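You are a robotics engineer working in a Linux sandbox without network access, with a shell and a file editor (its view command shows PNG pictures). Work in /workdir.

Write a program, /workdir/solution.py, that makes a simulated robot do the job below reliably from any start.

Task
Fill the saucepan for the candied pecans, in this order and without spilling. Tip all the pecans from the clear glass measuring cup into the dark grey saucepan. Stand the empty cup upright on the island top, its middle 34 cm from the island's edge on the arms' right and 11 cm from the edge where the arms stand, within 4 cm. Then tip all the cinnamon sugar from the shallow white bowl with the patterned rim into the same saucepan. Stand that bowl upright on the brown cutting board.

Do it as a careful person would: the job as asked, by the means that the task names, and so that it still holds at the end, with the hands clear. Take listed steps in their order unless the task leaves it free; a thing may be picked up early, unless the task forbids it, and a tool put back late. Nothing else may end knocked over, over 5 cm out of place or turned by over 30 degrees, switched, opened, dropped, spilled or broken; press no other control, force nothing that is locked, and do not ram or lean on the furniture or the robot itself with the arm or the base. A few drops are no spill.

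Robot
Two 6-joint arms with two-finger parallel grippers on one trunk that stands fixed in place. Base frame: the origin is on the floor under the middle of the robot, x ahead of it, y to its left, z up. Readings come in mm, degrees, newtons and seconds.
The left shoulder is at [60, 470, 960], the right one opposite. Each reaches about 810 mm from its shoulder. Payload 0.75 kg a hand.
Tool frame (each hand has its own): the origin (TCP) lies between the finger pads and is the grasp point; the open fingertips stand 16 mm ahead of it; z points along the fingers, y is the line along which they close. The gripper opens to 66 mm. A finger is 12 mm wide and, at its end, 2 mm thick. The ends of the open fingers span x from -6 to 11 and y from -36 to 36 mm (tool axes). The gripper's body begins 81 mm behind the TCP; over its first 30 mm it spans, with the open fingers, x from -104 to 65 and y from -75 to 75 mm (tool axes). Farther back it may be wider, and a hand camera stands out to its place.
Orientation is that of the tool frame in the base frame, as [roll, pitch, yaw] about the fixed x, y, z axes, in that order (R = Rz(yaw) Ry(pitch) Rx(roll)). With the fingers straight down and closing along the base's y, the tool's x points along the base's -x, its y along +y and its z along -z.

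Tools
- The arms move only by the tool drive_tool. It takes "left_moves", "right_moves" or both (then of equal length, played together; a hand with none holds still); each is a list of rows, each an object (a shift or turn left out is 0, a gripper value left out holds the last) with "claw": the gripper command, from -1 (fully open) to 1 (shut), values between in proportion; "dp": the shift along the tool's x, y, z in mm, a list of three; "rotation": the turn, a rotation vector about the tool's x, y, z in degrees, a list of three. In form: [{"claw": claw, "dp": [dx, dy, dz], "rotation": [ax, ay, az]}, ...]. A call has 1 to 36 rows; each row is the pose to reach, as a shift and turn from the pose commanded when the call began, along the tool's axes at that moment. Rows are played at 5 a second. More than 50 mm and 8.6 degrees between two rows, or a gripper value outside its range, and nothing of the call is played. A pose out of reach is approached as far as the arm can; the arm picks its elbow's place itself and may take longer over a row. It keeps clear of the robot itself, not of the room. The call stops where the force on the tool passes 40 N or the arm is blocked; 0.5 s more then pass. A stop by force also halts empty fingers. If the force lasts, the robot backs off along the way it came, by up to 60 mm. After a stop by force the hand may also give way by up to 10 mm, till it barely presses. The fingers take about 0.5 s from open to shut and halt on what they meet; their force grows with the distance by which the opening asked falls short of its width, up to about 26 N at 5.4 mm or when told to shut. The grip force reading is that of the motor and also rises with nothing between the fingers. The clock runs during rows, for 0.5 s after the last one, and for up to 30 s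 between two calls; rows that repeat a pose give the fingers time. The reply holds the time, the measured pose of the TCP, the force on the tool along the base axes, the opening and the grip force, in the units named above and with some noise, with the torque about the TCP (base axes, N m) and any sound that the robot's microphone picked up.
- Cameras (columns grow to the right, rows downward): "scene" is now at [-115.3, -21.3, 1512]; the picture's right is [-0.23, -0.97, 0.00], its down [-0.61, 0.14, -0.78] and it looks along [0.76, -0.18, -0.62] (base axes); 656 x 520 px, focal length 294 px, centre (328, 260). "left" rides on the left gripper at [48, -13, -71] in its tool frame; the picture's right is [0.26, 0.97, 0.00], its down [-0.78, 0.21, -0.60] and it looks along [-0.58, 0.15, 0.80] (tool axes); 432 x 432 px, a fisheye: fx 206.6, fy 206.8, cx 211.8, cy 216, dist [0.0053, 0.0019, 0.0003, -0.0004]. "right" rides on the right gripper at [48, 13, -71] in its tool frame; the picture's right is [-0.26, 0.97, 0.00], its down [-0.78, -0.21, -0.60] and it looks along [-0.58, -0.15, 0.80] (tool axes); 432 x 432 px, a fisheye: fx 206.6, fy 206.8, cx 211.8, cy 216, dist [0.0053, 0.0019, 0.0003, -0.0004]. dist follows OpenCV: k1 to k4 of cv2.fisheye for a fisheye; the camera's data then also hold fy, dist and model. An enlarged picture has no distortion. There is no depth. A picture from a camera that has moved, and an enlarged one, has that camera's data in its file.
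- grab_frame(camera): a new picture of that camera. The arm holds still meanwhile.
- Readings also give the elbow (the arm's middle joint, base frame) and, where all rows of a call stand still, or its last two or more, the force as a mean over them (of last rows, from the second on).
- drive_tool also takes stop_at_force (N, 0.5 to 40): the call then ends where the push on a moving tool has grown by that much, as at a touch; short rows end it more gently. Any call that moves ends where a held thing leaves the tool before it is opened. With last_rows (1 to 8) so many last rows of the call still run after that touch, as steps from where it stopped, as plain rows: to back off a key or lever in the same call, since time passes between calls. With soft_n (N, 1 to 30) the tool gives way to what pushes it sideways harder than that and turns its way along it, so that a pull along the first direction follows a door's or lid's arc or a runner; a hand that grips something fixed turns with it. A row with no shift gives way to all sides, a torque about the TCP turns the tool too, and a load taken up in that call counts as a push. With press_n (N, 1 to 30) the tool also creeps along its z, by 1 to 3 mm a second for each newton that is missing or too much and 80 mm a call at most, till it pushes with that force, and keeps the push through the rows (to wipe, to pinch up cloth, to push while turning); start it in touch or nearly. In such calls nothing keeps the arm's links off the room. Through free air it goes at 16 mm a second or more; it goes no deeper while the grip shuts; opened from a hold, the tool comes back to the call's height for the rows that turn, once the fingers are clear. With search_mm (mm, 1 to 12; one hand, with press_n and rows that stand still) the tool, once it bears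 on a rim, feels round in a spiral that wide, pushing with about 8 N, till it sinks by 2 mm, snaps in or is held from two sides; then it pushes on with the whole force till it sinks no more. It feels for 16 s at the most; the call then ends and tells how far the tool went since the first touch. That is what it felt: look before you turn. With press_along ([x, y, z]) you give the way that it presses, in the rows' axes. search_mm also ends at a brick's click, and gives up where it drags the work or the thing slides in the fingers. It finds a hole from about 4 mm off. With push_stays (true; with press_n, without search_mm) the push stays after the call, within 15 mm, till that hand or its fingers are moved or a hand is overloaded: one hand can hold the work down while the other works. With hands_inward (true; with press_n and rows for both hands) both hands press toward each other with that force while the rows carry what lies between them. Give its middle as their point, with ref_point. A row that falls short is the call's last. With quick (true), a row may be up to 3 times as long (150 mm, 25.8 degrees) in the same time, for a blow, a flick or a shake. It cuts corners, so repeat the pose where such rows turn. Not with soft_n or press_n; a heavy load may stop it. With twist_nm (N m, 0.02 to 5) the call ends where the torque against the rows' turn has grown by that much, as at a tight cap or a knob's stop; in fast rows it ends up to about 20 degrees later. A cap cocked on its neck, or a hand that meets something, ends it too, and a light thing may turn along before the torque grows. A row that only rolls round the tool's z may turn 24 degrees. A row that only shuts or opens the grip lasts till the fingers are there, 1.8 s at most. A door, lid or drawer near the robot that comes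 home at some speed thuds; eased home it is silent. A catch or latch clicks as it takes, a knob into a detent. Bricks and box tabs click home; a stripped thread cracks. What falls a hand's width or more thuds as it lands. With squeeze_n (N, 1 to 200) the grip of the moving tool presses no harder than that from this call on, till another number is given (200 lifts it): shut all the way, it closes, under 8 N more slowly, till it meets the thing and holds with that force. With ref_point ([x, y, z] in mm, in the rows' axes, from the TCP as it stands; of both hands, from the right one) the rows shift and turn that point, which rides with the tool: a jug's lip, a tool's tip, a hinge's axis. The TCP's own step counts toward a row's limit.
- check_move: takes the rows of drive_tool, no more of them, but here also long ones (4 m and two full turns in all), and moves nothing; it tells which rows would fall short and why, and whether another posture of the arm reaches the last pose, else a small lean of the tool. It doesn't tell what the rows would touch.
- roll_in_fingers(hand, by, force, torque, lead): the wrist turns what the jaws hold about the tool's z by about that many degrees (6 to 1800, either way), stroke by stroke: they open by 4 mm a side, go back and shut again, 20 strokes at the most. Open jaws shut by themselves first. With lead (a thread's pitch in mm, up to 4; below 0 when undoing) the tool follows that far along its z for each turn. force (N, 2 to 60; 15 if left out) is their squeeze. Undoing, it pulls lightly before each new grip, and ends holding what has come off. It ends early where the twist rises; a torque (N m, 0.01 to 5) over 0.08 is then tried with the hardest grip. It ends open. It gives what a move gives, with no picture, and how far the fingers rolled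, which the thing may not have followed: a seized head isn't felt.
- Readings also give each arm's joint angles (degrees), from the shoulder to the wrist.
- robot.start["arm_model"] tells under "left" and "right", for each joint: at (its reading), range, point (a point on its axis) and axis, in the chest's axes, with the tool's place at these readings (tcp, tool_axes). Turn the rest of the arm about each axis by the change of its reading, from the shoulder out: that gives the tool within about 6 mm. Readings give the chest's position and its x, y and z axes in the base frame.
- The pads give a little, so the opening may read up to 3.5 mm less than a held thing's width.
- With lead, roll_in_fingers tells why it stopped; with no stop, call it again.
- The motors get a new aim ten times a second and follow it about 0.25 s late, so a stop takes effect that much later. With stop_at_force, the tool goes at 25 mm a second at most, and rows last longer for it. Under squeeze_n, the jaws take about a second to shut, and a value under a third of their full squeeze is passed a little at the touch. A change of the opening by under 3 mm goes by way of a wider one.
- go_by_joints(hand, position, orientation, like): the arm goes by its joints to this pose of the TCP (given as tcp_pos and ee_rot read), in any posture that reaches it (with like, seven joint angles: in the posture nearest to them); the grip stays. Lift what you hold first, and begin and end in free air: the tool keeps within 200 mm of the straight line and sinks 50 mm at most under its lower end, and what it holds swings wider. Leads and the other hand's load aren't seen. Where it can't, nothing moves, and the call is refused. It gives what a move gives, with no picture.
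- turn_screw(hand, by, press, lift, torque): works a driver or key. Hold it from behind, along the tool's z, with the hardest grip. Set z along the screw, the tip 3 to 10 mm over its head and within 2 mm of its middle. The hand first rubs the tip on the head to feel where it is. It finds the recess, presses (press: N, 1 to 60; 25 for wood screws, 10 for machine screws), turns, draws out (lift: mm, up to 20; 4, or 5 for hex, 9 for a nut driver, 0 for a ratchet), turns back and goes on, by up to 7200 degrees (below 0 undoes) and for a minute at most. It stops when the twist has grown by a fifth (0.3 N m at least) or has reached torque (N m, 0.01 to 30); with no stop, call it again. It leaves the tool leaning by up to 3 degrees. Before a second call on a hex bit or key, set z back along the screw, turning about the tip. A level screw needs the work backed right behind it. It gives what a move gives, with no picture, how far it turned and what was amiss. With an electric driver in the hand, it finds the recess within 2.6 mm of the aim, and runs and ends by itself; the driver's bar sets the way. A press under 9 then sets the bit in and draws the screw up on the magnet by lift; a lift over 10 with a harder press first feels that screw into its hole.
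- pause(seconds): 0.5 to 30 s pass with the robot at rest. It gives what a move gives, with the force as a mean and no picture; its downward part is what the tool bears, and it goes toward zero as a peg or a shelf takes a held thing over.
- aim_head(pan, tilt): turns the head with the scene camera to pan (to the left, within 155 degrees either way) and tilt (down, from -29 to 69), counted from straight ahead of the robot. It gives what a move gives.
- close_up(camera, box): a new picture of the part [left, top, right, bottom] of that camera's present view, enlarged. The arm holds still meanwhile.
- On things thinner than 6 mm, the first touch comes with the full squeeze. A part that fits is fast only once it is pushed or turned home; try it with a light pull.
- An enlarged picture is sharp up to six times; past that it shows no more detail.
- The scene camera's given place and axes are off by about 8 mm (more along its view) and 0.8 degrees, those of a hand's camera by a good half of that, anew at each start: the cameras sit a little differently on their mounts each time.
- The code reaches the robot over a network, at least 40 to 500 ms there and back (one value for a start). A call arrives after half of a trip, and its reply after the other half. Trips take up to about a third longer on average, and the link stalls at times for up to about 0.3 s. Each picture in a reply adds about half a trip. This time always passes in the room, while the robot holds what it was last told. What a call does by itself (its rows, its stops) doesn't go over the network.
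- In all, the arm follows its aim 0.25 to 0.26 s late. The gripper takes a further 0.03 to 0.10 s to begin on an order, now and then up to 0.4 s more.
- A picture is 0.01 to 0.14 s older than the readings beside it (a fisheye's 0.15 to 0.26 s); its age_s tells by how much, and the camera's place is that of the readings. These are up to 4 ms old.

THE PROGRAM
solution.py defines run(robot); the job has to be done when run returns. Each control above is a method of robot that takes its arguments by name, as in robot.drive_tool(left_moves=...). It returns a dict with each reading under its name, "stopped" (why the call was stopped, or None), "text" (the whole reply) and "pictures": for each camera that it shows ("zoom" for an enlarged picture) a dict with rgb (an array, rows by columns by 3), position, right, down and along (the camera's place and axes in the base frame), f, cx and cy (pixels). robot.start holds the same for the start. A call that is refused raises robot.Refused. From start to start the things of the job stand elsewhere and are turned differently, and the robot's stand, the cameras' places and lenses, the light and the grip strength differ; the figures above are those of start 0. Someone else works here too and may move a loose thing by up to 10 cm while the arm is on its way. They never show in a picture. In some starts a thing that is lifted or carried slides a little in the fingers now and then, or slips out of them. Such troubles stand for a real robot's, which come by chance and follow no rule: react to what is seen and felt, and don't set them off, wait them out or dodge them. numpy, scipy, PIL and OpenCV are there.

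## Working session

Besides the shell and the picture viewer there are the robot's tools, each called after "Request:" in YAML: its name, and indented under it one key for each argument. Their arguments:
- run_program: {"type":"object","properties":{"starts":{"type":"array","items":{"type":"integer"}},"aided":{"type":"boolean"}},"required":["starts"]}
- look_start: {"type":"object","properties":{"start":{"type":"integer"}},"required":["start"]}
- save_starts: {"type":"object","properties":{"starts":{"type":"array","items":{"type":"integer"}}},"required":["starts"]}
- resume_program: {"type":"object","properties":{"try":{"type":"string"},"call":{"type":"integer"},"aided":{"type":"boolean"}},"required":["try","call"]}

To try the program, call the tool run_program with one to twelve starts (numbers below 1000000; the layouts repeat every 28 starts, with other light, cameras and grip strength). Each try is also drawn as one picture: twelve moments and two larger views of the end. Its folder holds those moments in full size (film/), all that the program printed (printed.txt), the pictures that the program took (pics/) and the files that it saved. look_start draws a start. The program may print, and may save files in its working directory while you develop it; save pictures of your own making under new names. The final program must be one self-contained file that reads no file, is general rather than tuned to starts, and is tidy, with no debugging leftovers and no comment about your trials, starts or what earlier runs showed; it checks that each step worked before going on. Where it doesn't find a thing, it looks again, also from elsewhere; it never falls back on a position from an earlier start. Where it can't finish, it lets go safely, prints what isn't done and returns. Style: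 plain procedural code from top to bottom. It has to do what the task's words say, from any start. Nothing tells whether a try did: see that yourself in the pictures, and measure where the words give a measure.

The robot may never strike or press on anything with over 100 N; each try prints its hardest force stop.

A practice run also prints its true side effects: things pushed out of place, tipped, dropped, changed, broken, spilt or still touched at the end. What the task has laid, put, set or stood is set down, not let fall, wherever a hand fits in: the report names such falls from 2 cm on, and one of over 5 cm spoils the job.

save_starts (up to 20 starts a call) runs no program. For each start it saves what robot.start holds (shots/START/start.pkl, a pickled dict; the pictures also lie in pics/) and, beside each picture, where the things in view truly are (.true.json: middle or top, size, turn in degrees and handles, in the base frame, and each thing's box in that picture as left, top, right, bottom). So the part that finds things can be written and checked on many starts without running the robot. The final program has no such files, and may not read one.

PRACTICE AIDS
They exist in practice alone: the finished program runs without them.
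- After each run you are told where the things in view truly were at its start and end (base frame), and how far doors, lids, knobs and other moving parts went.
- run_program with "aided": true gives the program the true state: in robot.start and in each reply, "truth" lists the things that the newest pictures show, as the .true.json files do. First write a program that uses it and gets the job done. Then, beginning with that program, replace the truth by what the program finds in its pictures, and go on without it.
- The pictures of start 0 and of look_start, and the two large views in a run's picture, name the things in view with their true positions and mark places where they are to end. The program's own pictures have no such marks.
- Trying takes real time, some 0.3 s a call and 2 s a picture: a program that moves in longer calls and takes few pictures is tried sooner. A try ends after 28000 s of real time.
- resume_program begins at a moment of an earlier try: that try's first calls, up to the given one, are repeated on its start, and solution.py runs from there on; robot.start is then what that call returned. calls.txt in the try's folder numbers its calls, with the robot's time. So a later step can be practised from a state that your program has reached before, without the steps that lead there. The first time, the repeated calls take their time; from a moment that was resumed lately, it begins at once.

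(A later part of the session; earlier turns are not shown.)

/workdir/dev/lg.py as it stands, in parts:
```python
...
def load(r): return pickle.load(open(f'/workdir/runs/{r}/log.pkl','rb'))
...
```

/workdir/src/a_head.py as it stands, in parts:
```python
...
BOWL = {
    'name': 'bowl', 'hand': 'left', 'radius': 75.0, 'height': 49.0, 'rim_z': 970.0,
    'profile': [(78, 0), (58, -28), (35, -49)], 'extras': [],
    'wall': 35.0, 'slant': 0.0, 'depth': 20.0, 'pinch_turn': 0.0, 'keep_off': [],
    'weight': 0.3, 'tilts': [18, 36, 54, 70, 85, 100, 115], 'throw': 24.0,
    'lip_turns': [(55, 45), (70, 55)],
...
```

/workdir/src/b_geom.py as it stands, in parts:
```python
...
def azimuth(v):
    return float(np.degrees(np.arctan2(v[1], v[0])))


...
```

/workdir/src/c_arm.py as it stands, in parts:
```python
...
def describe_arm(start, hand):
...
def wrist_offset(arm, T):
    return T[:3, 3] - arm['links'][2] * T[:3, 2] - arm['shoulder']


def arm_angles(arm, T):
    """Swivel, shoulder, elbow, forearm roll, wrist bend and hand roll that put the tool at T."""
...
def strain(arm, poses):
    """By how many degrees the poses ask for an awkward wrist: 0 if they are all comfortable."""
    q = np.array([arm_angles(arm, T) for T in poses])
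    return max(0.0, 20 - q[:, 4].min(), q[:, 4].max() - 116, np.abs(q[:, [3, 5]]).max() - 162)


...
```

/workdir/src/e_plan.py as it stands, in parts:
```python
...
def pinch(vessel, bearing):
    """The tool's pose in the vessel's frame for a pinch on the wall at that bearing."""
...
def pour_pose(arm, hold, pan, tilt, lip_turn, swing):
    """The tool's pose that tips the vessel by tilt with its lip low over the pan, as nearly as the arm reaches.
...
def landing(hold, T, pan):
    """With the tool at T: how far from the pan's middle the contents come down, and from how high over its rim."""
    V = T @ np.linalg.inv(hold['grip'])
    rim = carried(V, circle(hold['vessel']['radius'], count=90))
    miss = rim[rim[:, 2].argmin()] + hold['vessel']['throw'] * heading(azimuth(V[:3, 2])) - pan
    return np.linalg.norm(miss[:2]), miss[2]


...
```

```bash
cd /workdir; cat src/c_arm.py src/e_plan.py
```

```text
# ---------------------------------------------------------------- arms

def describe_arm(start, hand):
    model, home = start['arm_model'][hand], tool_pose(start, hand)
    shoulder, elbow, wrist = (np.array(model['point'][i]) for i in (1, 3, 5))
    return {
        'hand': hand, 'shoulder': shoulder + start['chest position'],
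        'links': [np.linalg.norm(a - b) for a, b in ((shoulder, elbow), (elbow, wrist), (wrist, model['tcp']))],
        'home': home, 'goal': home, 'aim': home, 'sag': FREE_SAG, 'hold': None, 'way_out': UP,
    }


def tool_pose(reply, hand):
    R = Rotation.from_euler('xyz', reply[hand + '_ee_rot'], degrees=True).as_matrix()
    return pose(R, reply[hand + '_tcp_pos'])


def wrist_offset(arm, T):
    return T[:3, 3] - arm['links'][2] * T[:3, 2] - arm['shoulder']


def arm_angles(arm, T):
    """Swivel, shoulder, elbow, forearm roll, wrist bend and hand roll that put the tool at T."""
    upper, fore = arm['links'][:2]
    w = wrist_offset(arm, T)
    d = min(np.linalg.norm(w), upper + fore - 0.1)
    at_shoulder = np.degrees(np.arccos((d * d + upper ** 2 - fore ** 2) / (2 * d * upper)))
    at_wrist = np.degrees(np.arccos((d * d + fore ** 2 - upper ** 2) / (2 * d * fore)))
    rise = np.degrees(np.arctan2(w[2], np.hypot(w[0], w[1])))
    forearm = turn(UP, azimuth(w)) @ turn(Y, at_wrist - rise)
    wrist = Rotation.from_matrix(forearm.T @ T[:3, :3] @ FOREARM_TO_TOOL.T).as_euler('XYX', degrees=True)
    return np.r_[azimuth(w), rise + at_shoulder, at_shoulder + at_wrist, wrist]


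def arm_pose(arm, q):
    upper = turn(UP, q[0]) @ turn(Y, -q[1])
    forearm = upper @ turn(Y, q[2])
    R = forearm @ Rotation.from_euler('XYX', q[3:], degrees=True).as_matrix() @ FOREARM_TO_TOOL
    return pose(R, arm['shoulder'] + np.array(arm['links']) @ [upper[:, 0], forearm[:, 0], R[:, 2]])


def on_wrist(arm, q, R):
    """The tool's pose with swivel, shoulder and elbow at q and the tool turned as R."""
    straight = arm_pose(arm, np.r_[q[:3], 0.0, 0.0, 0.0])
    return pose(R, straight[:3, 3] + arm['links'][2] * (R[:, 2] - straight[:3, 2]))


def steps(arm, A, B, mm, deg):
    """The way from A to B in pieces of about mm and deg, with swivel, shoulder and elbow turning evenly."""
    far, angle = gap(A, B)
    count = max(1, int(np.ceil(max(far / mm, angle / deg))))
    qa, qb, spin = arm_angles(arm, A), arm_angles(arm, B), Rotation.from_matrix(B[:3, :3] @ A[:3, :3].T).as_rotvec()
    return [on_wrist(arm, qa + s * (qb - qa), Rotation.from_rotvec(s * spin).as_matrix() @ A[:3, :3])
            for s in np.arange(1, count + 1) / count]


def strain(arm, poses):
    """By how many degrees the poses ask for an awkward wrist: 0 if they are all comfortable."""
    q = np.array([arm_angles(arm, T) for T in poses])
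    return max(0.0, 20 - q[:, 4].min(), q[:, 4].max() - 116, np.abs(q[:, [3, 5]]).max() - 162)


def within_reach(arm, T, reach=EASY_REACH):
    """T, drawn level towards the shoulder as far as it is beyond reach."""
    w = wrist_offset(arm, T)
    beyond = np.hypot(w[0], w[1]) - np.sqrt(max(reach ** 2 - w[2] ** 2, 0.0))
    return shifted(T, -max(beyond, 0.0) * heading(azimuth(w)))


def stiction(arm, T):
    """How far each joint's command must lead before the joint moves."""
    lever = np.linalg.norm((T[:3, 3] - arm['shoulder'])[:2])
    return np.array([0.15, 0.0022 * lever, 0.55, 0.4, 0.3, 0.3])


def here(bot, arm):
    return tool_pose(bot['now'], arm['hand'])


def play(bot, arm, aims, claw=None):
    """Send commanded poses to the arm. Returns why it stopped early, or None."""
    aims = [T for A, B in zip([arm['aim']] + aims, aims) for T in steps(arm, A, B, 40.0, 8.4)]
    for first in range(0, len(aims), 36):
        chunk = aims[first:first + 36]
        rows = []
        for T in chunk:
            D = np.linalg.inv(arm['aim']) @ T
            rows.append({'dp': D[:3, 3].tolist(), 'rotation': rotvec(D[:3, :3]).tolist()})
            if claw is not None:
                rows[-1]['claw'] = claw
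        bot['now'] = bot['robot'].drive_tool(**{arm['hand'] + '_moves': rows})
        if bot['now']['stopped']:
            arm['aim'] = arm['goal'] = here(bot, arm)
            return bot['now']['stopped']
        arm['aim'] = chunk[-1]
    return None


def glide(bot, arm, path, mm=25.0, deg=6.0, claw=None, correct=True):
    """Take the tool along the path, with each joint's command leading by its sag and its stiction.

    With correct, the move starts from where the tool has really got to, and the sag is learnt from where it ends.
    """
    origin = here(bot, arm) if correct else arm['goal']
    q, way, aims = arm_angles(arm, origin), np.zeros(6), []
    for T in [T for A, B in zip([origin] + path, path) for T in steps(arm, A, B, mm, deg)]:
        q_before, q = q, arm_angles(arm, T)
        way = np.clip(0.6 * way + wrap(q - q_before) / 0.2, -1, 1)
        aims.append(arm_pose(arm, q + stiction(arm, T) * (arm['sag'] + way)))
    arm['goal'] = path[-1]
    stopped = play(bot, arm, aims, claw)
    if correct and not stopped:
        lag = wrap(arm_angles(arm, arm['aim']) - arm_angles(arm, here(bot, arm)))
        arm['sag'] = np.clip(lag / stiction(arm, arm['goal']) - way, -MOST_SAG, MOST_SAG)
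    return stopped


def move(bot, arm, path, tries=1, **pace):
    """Glide along the path. In free air, where only the joints' friction can stop the arm, give it several tries."""
    for _ in range(tries):
        origin = here(bot, arm)
        stopped = glide(bot, arm, path, **pace)
        if not stopped:
            return
        if 'force' not in stopped:
            break
        path = [T for A, B in zip([origin] + path, path) for T in steps(arm, A, B, 20.0, 6.0)]
        path = path[int(np.argmin([np.dot(gap(T, here(bot, arm)), (1, 3)) for T in path])):]
    raise Setback(f"the {arm['hand']} arm was {stopped}")


def settle(bot, arm, T, within):
    """Correct the tool's place till it is that near to T; tells whether it is about there."""
    for _ in range(3):
        if gap(T, here(bot, arm))[0] < within or glide(bot, arm, [T], mm=8):
            break
    return gap(T, here(bot, arm))[0] < 2 * within


def set_claw(bot, arm, claw):
    play(bot, arm, [arm['aim']] * 4, claw)
    return bot['now'][arm['hand'] + '_gripper_width']


# ---------------------------------------------------------------- planning

def inward(vessel, bearing):
    """The way down the vessel's wall at that bearing."""
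    wall = np.radians(vessel['wall'])
    return -np.cos(wall) * UP - np.sin(wall) * heading(bearing)


def pinch(vessel, bearing):
    """The tool's pose in the vessel's frame for a pinch on the wall at that bearing."""
    down, along = inward(vessel, bearing), heading(bearing - 90.0)
    slant = np.radians(vessel['slant'])
    y, z = np.cross(along, down), np.cos(slant) * down + np.sin(slant) * along
    centring = 0.5 * vessel['depth'] * np.tan(slant) - 4 * np.sin(slant)
    place = vessel['radius'] * heading(bearing) + vessel['depth'] * down + centring * along
    return pose(np.c_[np.cross(y, z), y, z], place)


def choose_bearing(arm, vessel, V):
    """Where on the rim to pinch: on the shoulder's side, and clear of handle and spout."""
    wanted = azimuth(arm['shoulder'] - V[:3, 3]) + vessel['pinch_turn'] - azimuth(V[:3, 0])
    for bearing in sorted(range(0, 360, 3), key=lambda b: abs(wrap(b - wanted))):
        G = V @ pinch(vessel, bearing)
        free = all(abs(wrap(bearing - at)) >= by for at, by in vessel['keep_off'])
        if free and strain(arm, [G]) == 0 and np.linalg.norm(wrist_offset(arm, G)) < REACH + 25:
            return bearing
    raise Setback(f"the {vessel['name']} is out of reach")


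def pour_pose(arm, hold, pan, tilt, lip_turn, swing):
    """The tool's pose that tips the vessel by tilt with its lip low over the pan, as nearly as the arm reaches.

    lip_turn takes the lip round the rim, from opposite the pinch towards the hand's camera.
    swing takes the wrist round the lip, from the line to the shoulder.
    """
    vessel, grip = hold['vessel'], hold['grip']
    lip_bearing = hold['bearing'] + 180.0 - lip_turn
    tipped = turn(Y, tilt) @ turn(UP, -lip_bearing)
    V = pose(tipped, -tipped @ (vessel['radius'] * heading(lip_bearing)))
    direction = azimuth(arm['shoulder'] - pan) + swing - azimuth(carried(V @ grip, -arm['links'][2] * UP))
    V = pose(turn(UP, direction), pan - vessel['throw'] * heading(direction)) @ V
    lowest = min(carried(V, outline(vessel))[:, 2].min(), carried(V @ grip, HAND_POINTS)[:, 2].min())
    reach = EASY_REACH if tilt == vessel['tilts'][0] else REACH
    return within_reach(arm, shifted(V, (pan[2] + CLEARANCE - lowest) * UP) @ grip, reach)


def landing(hold, T, pan):
    """With the tool at T: how far from the pan's middle the contents come down, and from how high over its rim."""
    V = T @ np.linalg.inv(hold['grip'])
    rim = carried(V, circle(hold['vessel']['radius'], count=90))
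    miss = rim[rim[:, 2].argmin()] + hold['vessel']['throw'] * heading(azimuth(V[:3, 2])) - pan
    return np.linalg.norm(miss[:2]), miss[2]


def plan_pour(arm, hold, pan):
    """The tool's poses for the vessel's tilts. Stretched out, the shoulder is too weak to rise, so it only sinks."""
    tilts = hold['vessel']['tilts']
    best, least = None, np.inf
    for lip_turns, swing in itertools.product(hold['vessel']['lip_turns'], range(-60, 61, 10)):
        turns = np.interp(tilts, [tilts[1], tilts[-2]], lip_turns)
        poses = [pour_pose(arm, hold, pan, tilt, lip_turn, swing) for tilt, lip_turn in zip(tilts, turns)]
        q = np.array([arm_angles(arm, T) for T in poses])
        q[:, 1] = np.maximum.accumulate(q[::-1, 1])[::-1]
        poses = [on_wrist(arm, angles, T[:3, :3]) for angles, T in zip(q, poses)]
        miss, fall = np.array([landing(hold, T, pan) for T in poses[3:]]).T
        winding = np.abs(np.diff(q[:, 3:], axis=0)).sum()
        stretch = np.mean([max(np.linalg.norm(wrist_offset(arm, T)) - EASY_REACH, 0.0) for T in poses])
        cost = miss.mean() + 0.6 * fall.mean() + 0.2 * stretch + 0.04 * winding + 3 * strain(arm, poses)
        if miss.max() < 50.0 and strain(arm, poses) < 8.0 and cost < least:
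            best, least = poses, cost
    if best is None:
        raise Setback('the saucepan is out of reach')
    return best


def leverage(arm, hold, T):
    """The shoulder's load with the tool at T: the level distances of elbow, wrist, hand and vessel, by weight."""
    q = arm_angles(arm, T)
    middle = carried(T @ np.linalg.inv(hold['grip']), -0.5 * hold['vessel']['height'] * UP)
    masses = np.vstack([carried(T, [-arm['links'][2] * UP, -110.0 * UP]), middle]) - arm['shoulder']
    return arm['links'][0] * np.cos(np.radians(q[1])) + masses @ heading(q[0]) @ [1, 1, hold['vessel']['weight']]


def plan_return(arm, hold, T, poised):
    """From T back to the pour's first pose: swing the hand inwards till the shoulder can lift, rise, bend the elbow."""
    q, q_poised = arm_angles(arm, T), arm_angles(arm, poised)
    side = np.sign(wrap(azimuth(T[:3, 2]) - q[0]))
    swung = [on_wrist(arm, q, turn(UP, side * swing) @ T[:3, :3]) for swing in range(0, 81, 10)]
    folded = next((F for F in swung if leverage(arm, hold, F) < LIFTABLE), swung[-1])
    risen = on_wrist(arm, q + [0, 4, 0, 0, 0, 0], folded[:3, :3])
    return [folded, risen, on_wrist(arm, [*q_poised[:2], min(q[2], q_poised[2])], poised[:3, :3]), poised]
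```

```bash
cd /workdir; cat src/f_task.py dev/d_stub.py dev/epi.py dev/mk.sh dev/tplan.py
```

```text
# ---------------------------------------------------------------- the job

def move(bot, arm, path, tries=1, **pace):
    """Glide along the path. In free air, where only the joints' friction can stop the arm, give it several tries."""
    for _ in range(tries):
        origin = here(bot, arm)
        stopped = glide(bot, arm, path, **pace)
        if not stopped:
            return
        if 'force' not in stopped:
            break
        path = steps(origin, path, 10.0, 3.0)
        path = path[int(np.argmin([np.dot(gap(T, here(bot, arm)), (1, 3)) for T in path])):]
    raise Setback(f"the {arm['hand']} arm was {stopped}")


def bring(bot, arm, path, **pace):
    """Take the held vessel through these poses."""
    move(bot, arm, [within_reach(arm, V @ arm['hold']['grip']) for V in path], tries=5, **pace)


def held_pose(bot, arm):
    return here(bot, arm) @ np.linalg.inv(arm['hold']['grip'])


def is_holding(bot, arm):
    return arm['hold'] is not None and bot['now'][arm['hand'] + '_gripper_width'] > 1.2


def check_hold(bot, arm):
    """Measure how the vessel sits in the fingers now. Tells how far that has moved it."""
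    hold = arm['hold']
    vessel = hold['vessel']
    if not is_holding(bot, arm):
        raise Setback(f"the {vessel['name']} has left the fingers")
    if bot['now'][arm['hand'] + '_gripper_width'] > hold['width'] + 4.0:
        raise Setback(f"the {vessel['name']} is prying the fingers apart")
    before = held_pose(bot, arm)
    hold['grip'], depth, twist = measure_grip(bot, arm)
    if depth < vessel['depth'] - 11.0 or twist > 17.0:
        raise Setback(f"the {vessel['name']} is sliding out of the fingers")
    return np.linalg.norm(carried(before, outline(vessel)) - carried(held_pose(bot, arm), outline(vessel)), axis=1).max()


def hover_over(bot, arm, vessel):
    """Bring the open hand over the vessel, following it if it is moved. Returns its pose and where to pinch."""
    V = find_vessel(bot, vessel)
    for _ in range(5):
        bearing = choose_bearing(arm, vessel, V)
        view = shifted(V @ pinch(vessel, bearing), 105.0 * UP)
        move(bot, arm, [within_reach(arm, view)], tries=3, mm=35, deg=8, claw=HALF_OPEN)
        seen = see_vessel(bot, arm, vessel, V, 130.0)
        if seen is None:
            move(bot, arm, [arm['home']], tries=3, mm=35, deg=8)
            V = find_vessel(bot, vessel)
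        elif gap(seen, V)[0] < 30.0 and gap(seen, V)[1] < 25.0:
            return seen, choose_bearing(arm, vessel, seen)
        else:
            V = seen
    raise Setback(f"the hand's camera doesn't find the {vessel['name']}")


def pick_up(bot, arm, vessel):
    V, bearing = hover_over(bot, arm, vessel)
    align_cameras(bot, vessel, V)
    grip, down = pinch(vessel, bearing), inward(vessel, bearing)
    poised = V @ shifted(grip, -58.0 * down)
    move(bot, arm, [poised], mm=15)
    settle(bot, arm, poised, 4.0)
    closer = see_vessel(bot, arm, vessel, V, 25.0)
    if closer is None:
        raise Setback(f"the {vessel['name']} isn't under the fingers any more")
    V = closer
    arm['way_out'] = -V[:3, :3] @ down
    if not settle(bot, arm, V @ shifted(grip, -52.0 * down), 3.0):
        raise Setback(f"the hand can't be lined up with the {vessel['name']}")
    move(bot, arm, [V @ shifted(grip, -15.0 * down)], mm=10)
    move(bot, arm, [V @ grip], mm=6)
    settle(bot, arm, V @ grip, 3.0)
    width = min(set_claw(bot, arm, SHUT), 9.0)
    arm['hold'] = {'vessel': vessel, 'bearing': bearing, 'grip': grip, 'rest': V, 'width': width}
    check_hold(bot, arm)


def lift(bot, arm, height):
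    """Raise the held vessel off its stand, making sure on the way that the pinch holds."""
    for up in np.linspace(0.0, height, int(np.ceil(height / 35.0)) + 1)[1:]:
        bring(bot, arm, [shifted(arm['hold']['rest'], up * UP)], mm=12)
        check_hold(bot, arm)


def tip_out(bot, arm):
    """Empty the held vessel into the pan and bring it back upright to where it was."""
    hold = arm['hold']
    vessel = hold['vessel']
    passed = [held_pose(bot, arm)]
    try:
        pan = find_pan(bot)
        plan = plan_pour(arm, hold, pan)
        for step in range(len(plan)):
            flowing = step > 1
            if step in (1, 2):
                seen = find_pan(bot, near=pan)
                if check_hold(bot, arm) > 8.0 or np.linalg.norm(seen - pan) > 12.0:
                    pan = seen
                    plan = plan_pour(arm, hold, pan)
                    bring(bot, arm, [plan[step - 1]], mm=15, deg=4)
            passed.append(plan[step])
            bring(bot, arm, [plan[step]], mm=15, deg=2.0 if flowing else 4.0)
        bring(bot, arm, [plan[-2], plan[-1]] * 2, deg=6.0)
        bot['now'] = bot['robot'].pause(seconds=1.0)
        snapshot(bot, arm)
    finally:
        if is_holding(bot, arm):
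            back = [shifted(V, 8.0 * UP) for V in passed[-2::-1]]
            for first in range(0, len(back), 3):
                bring(bot, arm, back[first:first + 3], mm=15, deg=4)


def set_down(bot, arm, place):
    """Stand the held vessel with the middle of its rim at that place, feeling for the surface, and let go."""
    hold = arm['hold']
    V = pose(hold['rest'][:3, :3], place)
    now = held_pose(bot, arm)[:3, 3]
    if np.linalg.norm((now - place)[:2]) > 25.0:
        height = max(now[2] - place[2], 30.0)
        bring(bot, arm, [pose(V[:3, :3], [*now[:2], place[2] + height]), shifted(V, height * UP)], mm=20)
    if now[2] - place[2] > 22.0:
        bring(bot, arm, [shifted(V, 22.0 * UP)], mm=15)
        settle(bot, arm, shifted(V, 22.0 * UP) @ hold['grip'], 4.0)
    lagging = 0.0
    while lagging < 13.0 and held_pose(bot, arm)[2, 3] > place[2] - 30.0:
        before = here(bot, arm)
        if play(bot, arm, [shifted(arm['aim'], -4.0 * UP), shifted(arm['aim'], -8.0 * UP)]):
            break
        sunk = before[2, 3] - here(bot, arm)[2, 3]
        lagging = 0.0 if sunk > 6.0 else lagging + 8.0 - sunk
    if lagging < 13.0 and not bot['now']['stopped']:
        raise Setback(f"there is nothing under the {hold['vessel']['name']}")
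    arm['way_out'] = -V[:3, :3] @ inward(hold['vessel'], hold['bearing'])
    withdraw(bot, arm)


def withdraw(bot, arm):
    """Open the fingers and take them up, off whatever is between them."""
    arm.update(hold=None, sag=np.zeros(6), way=np.zeros(6))
    T = here(bot, arm)
    play(bot, arm, [T] * 2)
    set_claw(bot, arm, HALF_OPEN)
    glide(bot, arm, [shifted(T, 25.0 * arm['way_out'])], mm=8)
    glide(bot, arm, [shifted(T, 60.0 * arm['way_out'])], mm=12)
    T = shifted(T, 60.0 * arm['way_out'])
    glide(bot, arm, [within_reach(arm, shifted(T, max(1100.0 - T[2, 3], 0.0) * UP))])


def let_go(bot, arm):
    """After a setback: stand whatever is held back where it came from, and take the hand away."""
    hold = arm['hold']
    if is_holding(bot, arm):
        low = shifted(hold['rest'] @ pinch(hold['vessel'], hold['bearing']), 35.0 * UP)
        if here(bot, arm)[2, 3] > low[2, 3]:
            glide(bot, arm, [low], mm=20)
    if is_holding(bot, arm):
        hold['grip'] = measure_grip(bot, arm)[0]
        set_down(bot, arm, hold['rest'][:3, 3])
    else:
        withdraw(bot, arm)
    glide(bot, arm, [arm['home']], mm=35, deg=8)


def serve(bot, arm, vessel, todo):
    """Empty one vessel into the pan and stand it at its place, striking both steps off the list."""
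    emptied = False
    for _ in range(ATTEMPTS):
        try:
            goal = find_goal(bot, vessel)
            pick_up(bot, arm, vessel)
            if emptied:
                lift(bot, arm, 30.0)
            else:
                lift(bot, arm, PAN['rim_z'] + CLEARANCE + vessel['height'] - vessel['rim_z'] + 8.0)
                tip_out(bot, arm)
                check_hold(bot, arm)
                if not is_empty(bot, arm):
                    raise Setback(f"something is left in the {vessel['name']}")
                emptied = True
                todo.pop(0)
            set_down(bot, arm, goal_place(bot, arm, goal))
            move(bot, arm, [arm['home']], tries=3, mm=35, deg=8)
            check_placed(bot, vessel)
            todo.pop(0)
            return
        except Setback as setback:
            print(f'Setback: {setback}.')
            let_go(bot, arm)
    raise Setback(f"the {vessel['name']} has had all its attempts")


def run(robot):
    bot = {'robot': robot, 'now': robot.start, 'offset': np.zeros(3)}
    todo = ['tip the pecans into the saucepan', 'stand the cup on the island top',
            'tip the cinnamon sugar into the saucepan', 'stand the bowl on the cutting board']
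    try:
        aim_head(bot, 0.0, 45.0)
        for vessel in (CUP, BOWL):
            serve(bot, describe_arm(robot.start, vessel['hand']), vessel, todo)
    except (Setback, robot.Refused) as setback:
        print(f"Giving up, as {setback}. Not done: {'; '.join(todo)}.")
NAMES={'measuring cup':'glass measuring cup','bowl':'patterned bowl','saucepan':'saucepan'}
def project(cam, P):
    d = np.asarray(P, float) - cam['position']
    x, y, z = d @ cam['right'], d @ cam['down'], d @ cam['along']
    return np.stack([cam['cx'] + cam['f'] * x/z, cam['cy'] + cam['f'] * y/z], -1)
def tr(name): return SEEN[NAMES.get(name,name)]
def aim_head(bot,pan,tilt):
    bot['now']=bot['robot'].aim_head(pan=pan,tilt=tilt)
    bot['scene']=bot['robot'].grab_frame(camera='scene')['pictures']['scene']
def zoom(bot,P,half):
    c=bot['scene']; u=project(c,P); h=half*c['f']/((P-c['position'])@c['along'])
    bot['robot'].close_up(camera='scene',box=[int(u[0]-h),int(u[1]-h*0.8),int(u[0]+h),int(u[1]+h*0.8)])
def true_pose(v):
    t=tr(v['name'])
    if v is CUP: return pose(turn(UP,t['yaw']+180),np.array([*t['centre'][:2],1008.])+18*heading(t['yaw']))
    return pose(np.eye(3),[*t['centre'][:2],t['foot_top_z'][0]+49])
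def find_vessel(bot,v):
    zoom(bot,true_pose(v)[:3,3],150); return true_pose(v)
def see_vessel(bot,arm,v,V,spread):
    bot['robot'].grab_frame(camera=arm['hand']); W=true_pose(v)
    return W if gap(W,V)[0]<spread else None
def align_cameras(bot,v,V): zoom(bot,V[:3,3],150)
def measure_grip(bot,arm):
    bot['robot'].grab_frame(camera=arm['hand']); h=arm['hold']; v=h['vessel']
    c=carried(held_pose(bot,arm),[18 if v is CUP else 0,0,-v['height']/2]); e=np.array(tr(v['name'])['centre'])-c
    return h['grip'],(v['depth'] if np.linalg.norm(e)<24 else 0),0
def find_pan(bot,near=None):
    t=tr('saucepan'); P=np.array([*t['centre'][:2],1006.])-88.5*heading(t['yaw']); zoom(bot,P,230)
    t=tr('saucepan'); return np.array([*t['centre'][:2],1006.])-88.5*heading(t['yaw'])
def snapshot(bot,arm): zoom(bot,np.array([*tr('saucepan')['centre'][:2],1040.])-[88,0,0],230); bot['robot'].grab_frame(camera=arm['hand'])
def is_empty(bot,arm): return True
def find_goal(bot,v):
    t=tr('island top'); return np.array([t['centre'][0]-640+110,t['centre'][1]-943.5+340,0])
def goal_place(bot,arm,goal):
    R=arm['hold']['rest']
    if arm['hold']['vessel'] is CUP: return np.array([*(goal-12*R[:3,0])[:2],R[2,3]])
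    return R[:3,3]
def check_placed(bot,v): bot['robot'].grab_frame(camera='scene'); zoom(bot,true_pose(v)[:3,3],150)




import pickle as _pk, sys as _sys, traceback as _tb
SEEN={}
LOG=[]
class _Rec:
    def __init__(s,r): s._r=r; s.start=r.start; s.Refused=r.Refused; s.n=0; s._note('start',{},r.start,[])
    def _note(s,name,k,rep,stack):
        for t in rep.get('truth',[]) or []:
            if 'centre' in t: SEEN[t['name']]=t
        d={a:b for a,b in rep.items() if a not in('pictures','text','arm_model')}
        d.update(n=s.n,call=name,stack=stack,args={a:(b if 'moves' not in a else len(b)) for a,b in k.items()},pics=list(rep.get('pictures',{}) or {}),text=rep['text'][:0] if not rep.get('stopped') and 'sound' not in rep['text'] else rep['text'][:1500])
        f=_sys._getframe(1)
        while f:
            if 'arm' in f.f_locals and isinstance(f.f_locals['arm'],dict):
                a=f.f_locals['arm']; d['arm']={x:(dict(a[x],vessel=a[x]['vessel']['name']) if x=='hold' and a[x] else a[x]) for x in('hand','aim','sag','way','hold')}; break
            f=f.f_back
        LOG.append(d)
    def __getattr__(s,name):
        def f(**k):
            rep=getattr(s._r,name)(**k); s.n+=1
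            s._note(name,k,rep,[x.name for x in _tb.extract_stack()[:-1] if x.filename==__file__][2:]); return rep
        return f
_run=run
def run(robot):
    try: _run(_Rec(robot))
    finally: _pk.dump(LOG,open('log.pkl','wb'))
#!/bin/bash
cd /workdir
case $1 in
stub) cat src/a_head.py src/b_geom.py src/c_arm.py dev/d_stub.py src/e_plan.py src/f_task.py dev/epi.py > solution.py;;
dev) cat src/*.py dev/epi.py > solution.py;;
final) cat src/*.py > solution.py;;
esac
python3 -m py_compile solution.py && wc -l solution.py
import pickle,time
for f in ('a_head','b_geom','c_arm','e_plan'): exec(open(f'/workdir/src/{f}.py').read())
np.set_printoptions(suppress=True,linewidth=200)
S=pickle.load(open('/workdir/shots/0/start.pkl','rb'))
for v in (CUP,BOWL):
    arm=describe_arm(S,v['hand'])
    hold={'bearing':60,'vessel':v,'grip':pinch(v,60)}
    low=lambda T:min(carried(T@np.linalg.inv(hold['grip']),outline(v))[:,2].min(),carried(T,HAND_POINTS)[:,2].min())-1006
    for pan in ([460,47],[460,-53],[510,97],[460,97],[510,-3],[530,117],[400,-100]):
        t=time.time(); P=np.array([*pan,1006.])
        try: T=plan_pour(arm,hold,P)
        except Setback as e: print(pan,e); continue
        dt=time.time()-t
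        q=np.array([arm_angles(arm,t) for t in T]); m=np.array([landing(hold,t,P) for t in T])
        print(pan,'d',np.int_([np.linalg.norm(wrist_offset(arm,t)) for t in T]),'miss',np.int_(m[:,0]),'h',np.int_(m[:,1]),'lev',np.int_([leverage(arm,hold,t) for t in T]),'dir',int(azimuth((T[-2]@np.linalg.inv(hold['grip']))[:3,2])),round(dt,2))
        print('    q1',q[:,1].round(),'roll',q[[0,-1],3].round(),'bend',q[:,4].min().round(),q[:,4].max().round(),'tw',q[[0,-1],5].round(),'fwd low',int(min(low(x) for A,B in zip(T,T[1:]) for x in steps(arm,A,B,10,3))),end='')
        R=plan_return(arm,hold,T[-1],T[0]); legs=[steps(arm,A,B,20,6) for A,B in zip([T[-1]]+R,R)]
        print(' back: fold',int(gap(R[0],T[-1])[1]),'low',[int(min(map(low,l))) for l in legs],'lev',[int(max(leverage(arm,hold,x) for x in l)) for l in legs],'strain',[int(strain(arm,l)) for l in legs],'V',np.int_((R[0]@np.linalg.inv(hold['grip']))[:3,3]))
```

```bash
cd /workdir; python3 dev/tplan.py; cat dev/lg.py dev/ds.py dev/core.py
```

```text
[460, 47] d [524 554 534 529 524 517 505] miss [84 11  5  2  1  0  0] h [94 86 42 34 30 27 45] lev [1362 1601 1606 1610 1612 1609 1592] dir -67 0.5
    q1 [61. 47. 47. 47. 47. 47. 47.] roll [ 58. 139.] bend 43.0 69.0 tw [-60. -36.] fwd low 24 back: fold 29 low [24, 41, 22, 23] lev [1579, 1492, 1462, 1362] strain [0, 0, 0, 0] V [ 358   46 1095]
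[460, -53] d [525 514 498 495 493 489 480] miss [33  1  1  0  1  0  0] h [94 61 30 27 27 27 45] lev [1292 1409 1414 1421 1429 1437 1436] dir -53 0.48
    q1 [61. 54. 54. 54. 53. 53. 52.] roll [ 61. 122.] bend 68.0 91.0 tw [-73. -20.] fwd low 22 back: fold 0 low [24, 40, 24, 24] lev [1436, 1416, 1387, 1292] strain [0, 0, 0, 0] V [ 456  -48 1095]
[510, 97] d [525 556 556 555 556 556 556] miss [149  62  33  23  16   8   5] h [94 61 33 30 27 30 66] lev [1391 1673 1738 1756 1773 1785 1780] dir -73 0.35
    q1 [61. 44. 39. 38. 37. 36. 36.] roll [ 55. 154.] bend 37.0 59.0 tw [-53. -58.] fwd low 23 back: fold 79 low [23, 42, 62, 23] lev [1771, 1544, 1514, 1391] strain [0, 0, 0, 0] V [ 273   29 1117]
[460, 97] d [525 556 555 556 556 555 544] miss [125  40  19  12   5   1   0] h [94 61 30 27 27 32 45] lev [1362 1642 1698 1711 1725 1737 1723] dir -65 0.47
    q1 [61. 44. 40. 40. 39. 39. 39.] roll [ 58. 136.] bend 39.0 69.0 tw [-60. -31.] fwd low 23 back: fold 70 low [24, 42, 38, 24] lev [1710, 1491, 1460, 1362] strain [0, 0, 0, 0] V [ 259    6 1095]
[510, -3] d [524 550 530 525 519 512 500] miss [79 10  5  2  2  0  0] h [94 84 41 34 29 27 45] lev [1362 1586 1590 1594 1595 1592 1575] dir -73 0.54
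    q1 [61. 48. 48. 48. 48. 48. 48.] roll [ 58. 140.] bend 44.0 69.0 tw [-60. -36.] fwd low 23 back: fold 20 low [24, 40, 23, 23] lev [1564, 1506, 1475, 1362] strain [0, 0, 0, 0] V [ 442   11 1095]
[530, 117] d [525 556 556 556 556 556 556] miss [168  79  54  47  41  36  35] h [94 61 38 40 48 55 87] lev [1440 1712 1761 1768 1772 1776 1771] dir -70 0.45
    q1 [58. 41. 37. 36. 36. 36. 36.] roll [ 59. 156.] bend 42.0 54.0 tw [-64. -67.] fwd low 23 back: fold 80 low [24, 42, 64, 23] lev [1763, 1542, 1514, 1440] strain [0, 0, 0, 0] V [ 276   30 1138]
[400, -100] d [488 447 430 427 425 420 411] miss [1 1 1 0 1 0 0] h [94 61 30 28 27 27 45] lev [1138 1153 1162 1170 1179 1190 1193] dir -52 0.53
    q1 [69. 68. 67. 67. 66. 65. 64.] roll [ 61. 121.] bend 73.0 91.0 tw [-77. -25.] fwd low 21 back: fold 0 low [24, 37, 24, 23] lev [1193, 1172, 1147, 1138] strain [0, 0, 0, 0] V [ 396  -95 1095]
[460, 47] d [525 547 549 545 531 511 485] miss [19  8 11 13  6  1  1] h [58 51 47 45 34 26 26] lev [1141 1210 1220 1240 1258 1261 1252] dir -136 0.17
    q1 [63. 58. 58. 58. 58. 58. 57.] roll [33. 96.] bend 79.0 104.0 tw [-156.  -65.] fwd low 23 back: fold 0 low [24, 39, 24, 24] lev [1252, 1228, 1196, 1141] strain [0, 0, 0, 0] V [ 453   42 1100]
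[460, -53] d [524 556 555 556 556 549 519] miss [65 43 44 42 22  7  1] h [58 40 26 26 26 39 26] lev [1166 1291 1317 1350 1399 1416 1406] dir -152 0.15
    q1 [63. 54. 53. 52. 50. 50. 50.] roll [33. 99.] bend 65.0 95.0 tw [-143.  -63.] fwd low 23 back: fold 0 low [24, 41, 24, 24] lev [1406, 1383, 1347, 1166] strain [0, 0, 0, 0] V [ 452  -55 1100]
[510, 97] d [525 549 551 547 533 513 487] miss [21  8 12 13  6  1  1] h [58 52 48 46 35 26 26] lev [1141 1216 1227 1246 1265 1268 1259] dir -129 0.17
    q1 [63. 57. 57. 57. 57. 57. 57.] roll [33. 96.] bend 79.0 104.0 tw [-155.  -65.] fwd low 23 back: fold 0 low [24, 39, 24, 24] lev [1259, 1236, 1203, 1141] strain [0, 0, 0, 0] V [ 504   91 1100]
[460, 97] d [513 519 520 516 502 481 454] miss [2 3 5 8 3 1 1] h [58 42 36 36 30 26 26] lev [1092 1112 1123 1140 1152 1150 1145] dir -133 0.17
    q1 [66. 64. 64. 64. 64. 64. 63.] roll [32. 96.] bend 80.0 101.0 tw [-157.  -68.] fwd low 23 back: fold 0 low [24, 38, 24, 24] lev [1145, 1121, 1092, 1092] strain [0, 0, 0, 0] V [ 454   91 1100]
[510, -3] d [524 556 556 556 556 544 514] miss [60 38 38 36 20  6  1] h [58 40 26 26 33 37 26] lev [1166 1291 1317 1349 1388 1401 1389] dir -146 0.15
    q1 [63. 54. 53. 52. 51. 51. 51.] roll [33. 99.] bend 65.0 95.0 tw [-143.  -64.] fwd low 24 back: fold 0 low [24, 40, 24, 24] lev [1389, 1366, 1330, 1166] strain [0, 0, 0, 0] V [ 503   -6 1100]
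[530, 117] d [524 552 553 550 536 516 490] miss [24  9 12 14  6  1  1] h [58 53 49 47 36 26 26] lev [1141 1225 1235 1255 1274 1279 1269] dir -127 0.11
    q1 [63. 57. 57. 57. 57. 57. 56.] roll [33. 96.] bend 79.0 105.0 tw [-155.  -65.] fwd low 23 back: fold 0 low [24, 39, 24, 24] lev [1269, 1246, 1213, 1141] strain [0, 0, 0, 0] V [ 524  111 1100]
[400, -100] d [525 556 556 556 556 554 523] miss [70 48 49 47 27  8  1] h [58 40 26 26 26 41 26] lev [1166 1291 1317 1350 1399 1431 1422] dir -159 0.08
    q1 [63. 54. 53. 52. 50. 49. 49.] roll [33. 99.] bend 65.0 95.0 tw [-143.  -62.] fwd low 23 back: fold 0 low [24, 41, 23, 24] lev [1422, 1400, 1363, 1166] strain [0, 0, 0, 0] V [ 392 -102 1100]
import sys,pickle,numpy as np,glob
exec(''.join(open(f'/workdir/src/{f}.py').read() for f in ('a_head','b_geom','c_arm')))
np.set_printoptions(suppress=True,linewidth=250)
def load(r): return pickle.load(open(f'/workdir/runs/{r}/log.pkl','rb'))
N={'right':'glass measuring cup','left':'patterned bowl'}
if __name__=='__main__':
    L=load(sys.argv[1]); a=int(sys.argv[2]) if len(sys.argv)>2 else 0; b=int(sys.argv[3]) if len(sys.argv)>3 else 9999
    S={}; h='right'; last=None
    for d in L:
        for t in d.get('truth') or []:
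            if 'centre' in t: S[t['name']]=t
        if 'arm' in d: h=d['arm']['hand']
        if not a<=d['n']<=b: continue
        st='>'.join(x for x in d['stack'] if x not in('run','serve','play','glide','move','f','bring'))
        if d['call'] in('grab_frame','close_up'): print(d['n'],'   pic',d['pics'],st); continue
        t=S.get(N[h]); p=S.get('saucepan'); T=tool_pose(d,h)
        s='%d t%.0f %s p%s'%(d['n'],d['time_s'],st,T[:3,3].round().astype(int))
        if 'arm' in d: s+=' sag%s'%d['arm']['sag'][:4].round(1)
        s+=' F%s w%.1f'%(np.round(d[h+'_ft_force']).astype(int),d[h+'_gripper_width'])
        if t: s+=' V%s y%d t%d z%s'%(np.int_(t['centre']),t['yaw'],t['tilt'],np.int_(t['foot_top_z']))
        if p and (p['centre'],p['yaw'])!=last: s+=' PAN%s y%d'%(np.int_(p['centre']),p['yaw']); last=(p['centre'],p['yaw'])
        print(s,d['stopped'] or '', 'SOUND' if 'sound' in d['text'] else '')
import sys,glob,os,pickle,json,numpy as np,cv2
sys.path.insert(0,'/workdir/dev')
def cam(p):
    c=json.load(open(p.replace('.png','.json')))
    for k in('position','right','down','along'): c[k]=np.array(c[k],float)
    c['rgb']=cv2.imread(p)[:,:,::-1].copy(); return c
def shots(run):
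    """[(png, log entry, last full reading, truth by name)]"""
    L=pickle.load(open(f'/workdir/runs/{run}/log.pkl','rb'))
    P=[p for p in sorted(glob.glob(f'/workdir/runs/{run}/pics/*.png')) if not os.path.basename(p).startswith('000')]
    out=[]; S={}; now=None; i=0
    for d in L:
        for t in d.get('truth') or []:
            if 'centre' in t: S[t['name']]=t
        if 'left_tcp_pos' in d: now=d
        if d['call'] in('grab_frame','close_up') and i<len(P):
            out.append((P[i],d,now,dict(S))); i+=1
    return out
def pick(run,*words,cam=None):
    return [s for s in shots(run) if all(w in s[1]['stack'] for w in words) and (cam is None or s[0].endswith(cam+'.png'))]
if __name__=='__main__':
    print(' '.join(s[0] for s in pick(sys.argv[1],*sys.argv[3:],cam=sys.argv[2] if sys.argv[2]!='-' else None)))
import numpy as np
import cv2
from scipy.optimize import least_squares
from scipy.spatial.transform import Rotation

UP = np.array([0.0, 0.0, 1.0])


def unit(v):
    return np.asarray(v, float) / np.linalg.norm(v)


def heading(deg):
    return np.array([np.cos(np.radians(deg)), np.sin(np.radians(deg)), 0.0])


def azimuth(v):
    return float(np.degrees(np.arctan2(v[1], v[0])))


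def wrap(deg):
    return (deg + 180.0) % 360.0 - 180.0


def turn(axis, deg):
    return Rotation.from_rotvec(unit(axis) * np.radians(deg)).as_matrix()


def rotvec(R):
    return np.degrees(Rotation.from_matrix(R).as_rotvec())


def pose(R, p):
    T = np.eye(4)
    T[:3, :3], T[:3, 3] = R, p
    return T


def shifted(T, d):
    return pose(T[:3, :3], T[:3, 3] + d)


def apply(T, P):
    return np.asarray(P, float) @ T[:3, :3].T + T[:3, 3]


def between(A, B, s):
    R = Rotation.from_rotvec(np.radians(rotvec(B[:3, :3] @ A[:3, :3].T)) * s).as_matrix() @ A[:3, :3]
    return pose(R, A[:3, 3] + s * (B[:3, 3] - A[:3, 3]))


def gap(A, B):
    return np.linalg.norm(A[:3, 3] - B[:3, 3]), np.linalg.norm(rotvec(A[:3, :3] @ B[:3, :3].T))


def tool_pose(reply, hand):
    R = Rotation.from_euler('xyz', reply[hand + '_ee_rot'], degrees=True).as_matrix()
    return pose(R, reply[hand + '_tcp_pos'])


def project(cam, P):
    d = np.asarray(P, float) - cam['position']
    x, y, z = d @ cam['right'], d @ cam['down'], d @ cam['along']
    if cam.get('model') == 'fisheye':
        r = np.hypot(x, y) + 1e-9
        a, k = np.arctan2(r, z), cam['dist']
        s = a * (1 + k[0] * a ** 2 + k[1] * a ** 4 + k[2] * a ** 6 + k[3] * a ** 8) / r
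    else:
        s = 1 / np.maximum(z, 1e-6)
    return np.stack([cam['cx'] + cam['f'] * s * x, cam['cy'] + cam.get('fy', cam['f']) * s * y], -1)


def steps(T0, path, mm, deg):
    out = []
    for T in path:
        d, a = gap(T0, T)
        n = max(1, int(np.ceil(max(d / mm, a / deg))))
        out += [between(T0, T, (i + 1) / n) for i in range(n)]
        T0 = T
    return out


def begin(robot):
    s = robot.start
    return {'robot': robot, 'now': s, 'aim': {h: tool_pose(s, h) for h in ('left', 'right')}}


def play(bot, hand, poses, claw=None, **options):
    for i in range(0, len(poses), 36):
        back = np.linalg.inv(bot['aim'][hand])
        rows = []
        for T in poses[i:i + 36]:
            D = back @ T
            rows.append({'dp': D[:3, 3].tolist(), 'rotation': rotvec(D[:3, :3]).tolist()})
            if claw is not None:
                rows[-1]['claw'] = claw
        bot['now'] = bot['robot'].drive_tool(**{hand + '_moves': rows}, **options)
        if bot['now']['stopped']:
            bot['aim'][hand] = tool_pose(bot['now'], hand)
            return bot['now']['stopped']
        bot['aim'][hand] = poses[i:i + 36][-1]
    return None


def move(bot, hand, path, mm=30, deg=7, claw=None, **options):
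    return play(bot, hand, steps(bot['aim'][hand], path, mm, deg), claw, **options)
```

```bash
cd /workdir; cat > dev/t2.py <<'E'
import pickle,time
for f in ('a_head','b_geom','c_arm','e_plan'): exec(open(f'/workdir/src/{f}.py').read())
np.set_printoptions(suppress=True,linewidth=200)
S=pickle.load(open('/workdir/shots/0/start.pkl','rb'))
v=BOWL; arm=describe_arm(S,v['hand']); hold={'bearing':60,'vessel':v,'grip':pinch(v,60)}
pan=np.array([460,-53,1006.]); tilts=v['tilts']
for lip_turns in [(35,35),(45,45),(55,45),(55,55),(70,55),(70,70),(85,70),(90,90)]:
  for swing in range(-60,61,15):
    turns = np.interp(tilts, [tilts[1], tilts[-2]], lip_turns)
    poses = [pour_pose(arm, hold, pan, tilt, lip_turn, swing) for tilt, lip_turn in zip(tilts, turns)]
    m=np.array([landing(hold,t,pan) for t in poses])
    q=np.array([arm_angles(arm,t) for t in poses])
    if m[3:,0].max()<50: print(lip_turns,swing,'d',np.int_([np.linalg.norm(wrist_offset(arm,t)) for t in poses]),'miss',np.int_(m[:,0]),'h',np.int_(m[2:,1]),'q1',q[:,1].round(),'strain',int(strain(arm,poses)),'tw',q[[0,-1],5].round(),'dir',int(azimuth((poses[3]@np.linalg.inv(hold['grip']))[:3,2])))
E
python3 dev/t2.py
```

```text
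(55, 45) 0 d [525 556 556 556 556 519 468] miss [21 32 56 47 11  1  1] h [26 26 26 26 26] q1 [64. 57. 57. 56. 53. 59. 63.] strain 5 tw [ -90. -113.] dir -170
(55, 45) 15 d [525 556 556 556 556 524 475] miss [24 32 54 46 13  1  1] h [26 26 26 26 26] q1 [64. 57. 57. 56. 53. 58. 62.] strain 0 tw [-112.  -68.] dir -155
(55, 55) -15 d [525 556 556 556 556 514 473] miss [38 47 63 44  3  1  1] h [26 26 26 26 26] q1 [64. 57. 56. 55. 51. 57. 59.] strain 15 tw [ -68. -178.] dir 174
(55, 55) 0 d [525 556 556 556 545 500 457] miss [21 32 49 31  1  1  1] h [26 26 26 26 26] q1 [64. 57. 56. 55. 54. 60. 62.] strain 10 tw [ -90. -126.] dir -170
(55, 55) 15 d [525 556 556 556 547 504 463] miss [24 32 47 30  1  1  1] h [26 26 26 26 26] q1 [64. 57. 56. 55. 54. 59. 61.] strain 0 tw [-112.  -87.] dir -155
(55, 55) 30 d [525 556 556 556 556 526 491] miss [47 46 58 44  9  1  1] h [26 26 26 26 26] q1 [64. 57. 56. 55. 51. 54. 56.] strain 0 tw [-131.  -70.] dir -140
(70, 55) -15 d [525 556 556 556 550 514 473] miss [40 27 30 23  1  1  1] h [26 26 26 26 26] q1 [63. 54. 53. 52. 52. 57. 59.] strain 15 tw [ -69. -178.] dir 174
(70, 55) 0 d [525 556 556 556 536 500 457] miss [23 11 14  9  1  1  1] h [26 26 26 26 26] q1 [63. 54. 53. 52. 56. 60. 62.] strain 10 tw [ -92. -126.] dir -170
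(70, 55) 15 d [525 556 556 556 538 504 463] miss [24 11 13  9  1  1  1] h [26 26 26 26 26] q1 [63. 54. 53. 52. 55. 59. 61.] strain 0 tw [-113.  -87.] dir -155
(70, 55) 30 d [525 556 556 556 555 526 491] miss [44 26 27 24  1  1  1] h [26 26 26 26 26] q1 [63. 54. 53. 52. 50. 54. 56.] strain 0 tw [-132.  -70.] dir -140
(70, 70) -30 d [525 556 556 556 554 524 498] miss [73 56 51 29  2  2  2] h [26 26 27 26 26] q1 [63. 54. 52. 50. 47. 50. 50.] strain 0 tw [-47. 158.] dir 158
(70, 70) -15 d [525 556 556 555 524 490 461] miss [40 27 23  2  2  2  2] h [26 26 27 26 26] q1 [63. 54. 52. 50. 55. 57. 57.] strain 13 tw [ -69. -176.] dir 173
(70, 70) 0 d [525 556 556 541 509 474 443] miss [23 11  8  2  2  2  2] h [26 26 27 26 26] q1 [63. 54. 52. 54. 58. 61. 60.] strain 8 tw [ -92. -141.] dir -171
(70, 70) 15 d [525 556 556 541 511 478 449] miss [24 11  8  2  2  2  2] h [26 26 27 26 26] q1 [63. 54. 52. 54. 58. 60. 59.] strain 0 tw [-113. -111.] dir -156
(70, 70) 30 d [525 556 556 556 531 502 477] miss [44 26 22  4  2  2  2] h [26 26 27 26 26] q1 [63. 54. 52. 50. 53. 55. 54.] strain 0 tw [-132.  -93.] dir -141
(70, 70) 45 d [525 556 556 556 556 542 522] miss [78 54 49 34 12  2  2] h [26 26 27 26 26] q1 [63. 54. 52. 50. 47. 46. 45.] strain 0 tw [-148.  -79.] dir -126
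(85, 70) -30 d [525 556 556 556 547 524 498] miss [70 35 26 12  1  2  2] h [26 26 26 26 26] q1 [61. 51. 49. 48. 48. 50. 50.] strain 0 tw [-47. 158.] dir 157
(85, 70) -15 d [525 556 553 539 517 490 461] miss [38  5  1  1  1  2  2] h [26 26 26 26 26] q1 [61. 51. 50. 52. 55. 57. 57.] strain 13 tw [ -71. -176.] dir 172
(85, 70) 0 d [525 547 539 524 501 474 443] miss [21  1  1  1  1  2  2] h [26 26 26 26 26] q1 [61. 53. 54. 56. 59. 61. 60.] strain 8 tw [ -95. -141.] dir -172
(85, 70) 15 d [525 547 539 525 504 478 449] miss [22  1  1  1  1  2  2] h [26 26 26 26 26] q1 [61. 53. 54. 56. 58. 60. 59.] strain 0 tw [-116. -111.] dir -157
(85, 70) 30 d [525 556 554 542 524 502 477] miss [40  5  1  1  1  2  2] h [26 26 26 26 26] q1 [61. 51. 50. 51. 53. 55. 54.] strain 0 tw [-134.  -93.] dir -142
(85, 70) 45 d [525 556 556 556 556 542 522] miss [73 34 27 17  1  2  2] h [26 26 26 26 26] q1 [61. 51. 49. 48. 45. 46. 45.] strain 0 tw [-149.  -79.] dir -127
(90, 90) -45 d [525 555 556 556 556 554 552] miss [114  72  52  33  14   2   2] h [26 26 27 27 70] q1 [60. 50. 46. 44. 40. 36. 37.] strain 0 tw [-26. 131.] dir 140
(90, 90) -30 d [525 556 556 546 524 506 503] miss [73 30 12  2  2  2  2] h [26 26 27 27 70] q1 [60. 50. 46. 46. 47. 47. 48.] strain 0 tw [-47. 152.] dir 155
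(90, 90) -15 d [525 556 538 515 491 470 466] miss [43  4  2  2  2  2  2] h [26 26 27 27 70] q1 [60. 50. 51. 53. 54. 54. 54.] strain 14 tw [-72. 176.] dir 170
(90, 90) 0 d [525 543 523 499 474 453 449] miss [26  2  2  2  2  2  2] h [26 26 27 27 70] q1 [60. 53. 55. 57. 58. 57. 57.] strain 8 tw [ -96. -156.] dir -174
(90, 90) 15 d [525 542 524 501 478 457 453] miss [26  2  2  2  2  2  2] h [26 26 27 27 70] q1 [60. 53. 55. 56. 57. 56. 57.] strain 0 tw [-117. -132.] dir -159
(90, 90) 30 d [525 556 540 521 500 482 479] miss [42  1  2  2  2  2  2] h [26 26 27 27 70] q1 [60. 50. 51. 52. 53. 51. 52.] strain 0 tw [-135. -113.] dir -144
(90, 90) 45 d [525 556 556 554 538 523 522] miss [73 29 12  2  2  2  2] h [26 26 27 27 70] q1 [60. 50. 46. 44. 44. 43. 44.] strain 0 tw [-150.  -98.] dir -129
(90, 90) 60 d [525 555 556 556 556 556 555] miss [114  69  57  46  33  22  21] h [26 26 27 27 70] q1 [60. 50. 46. 44. 40. 36. 36.] strain 1 tw [-164.  -86.] dir -114
```

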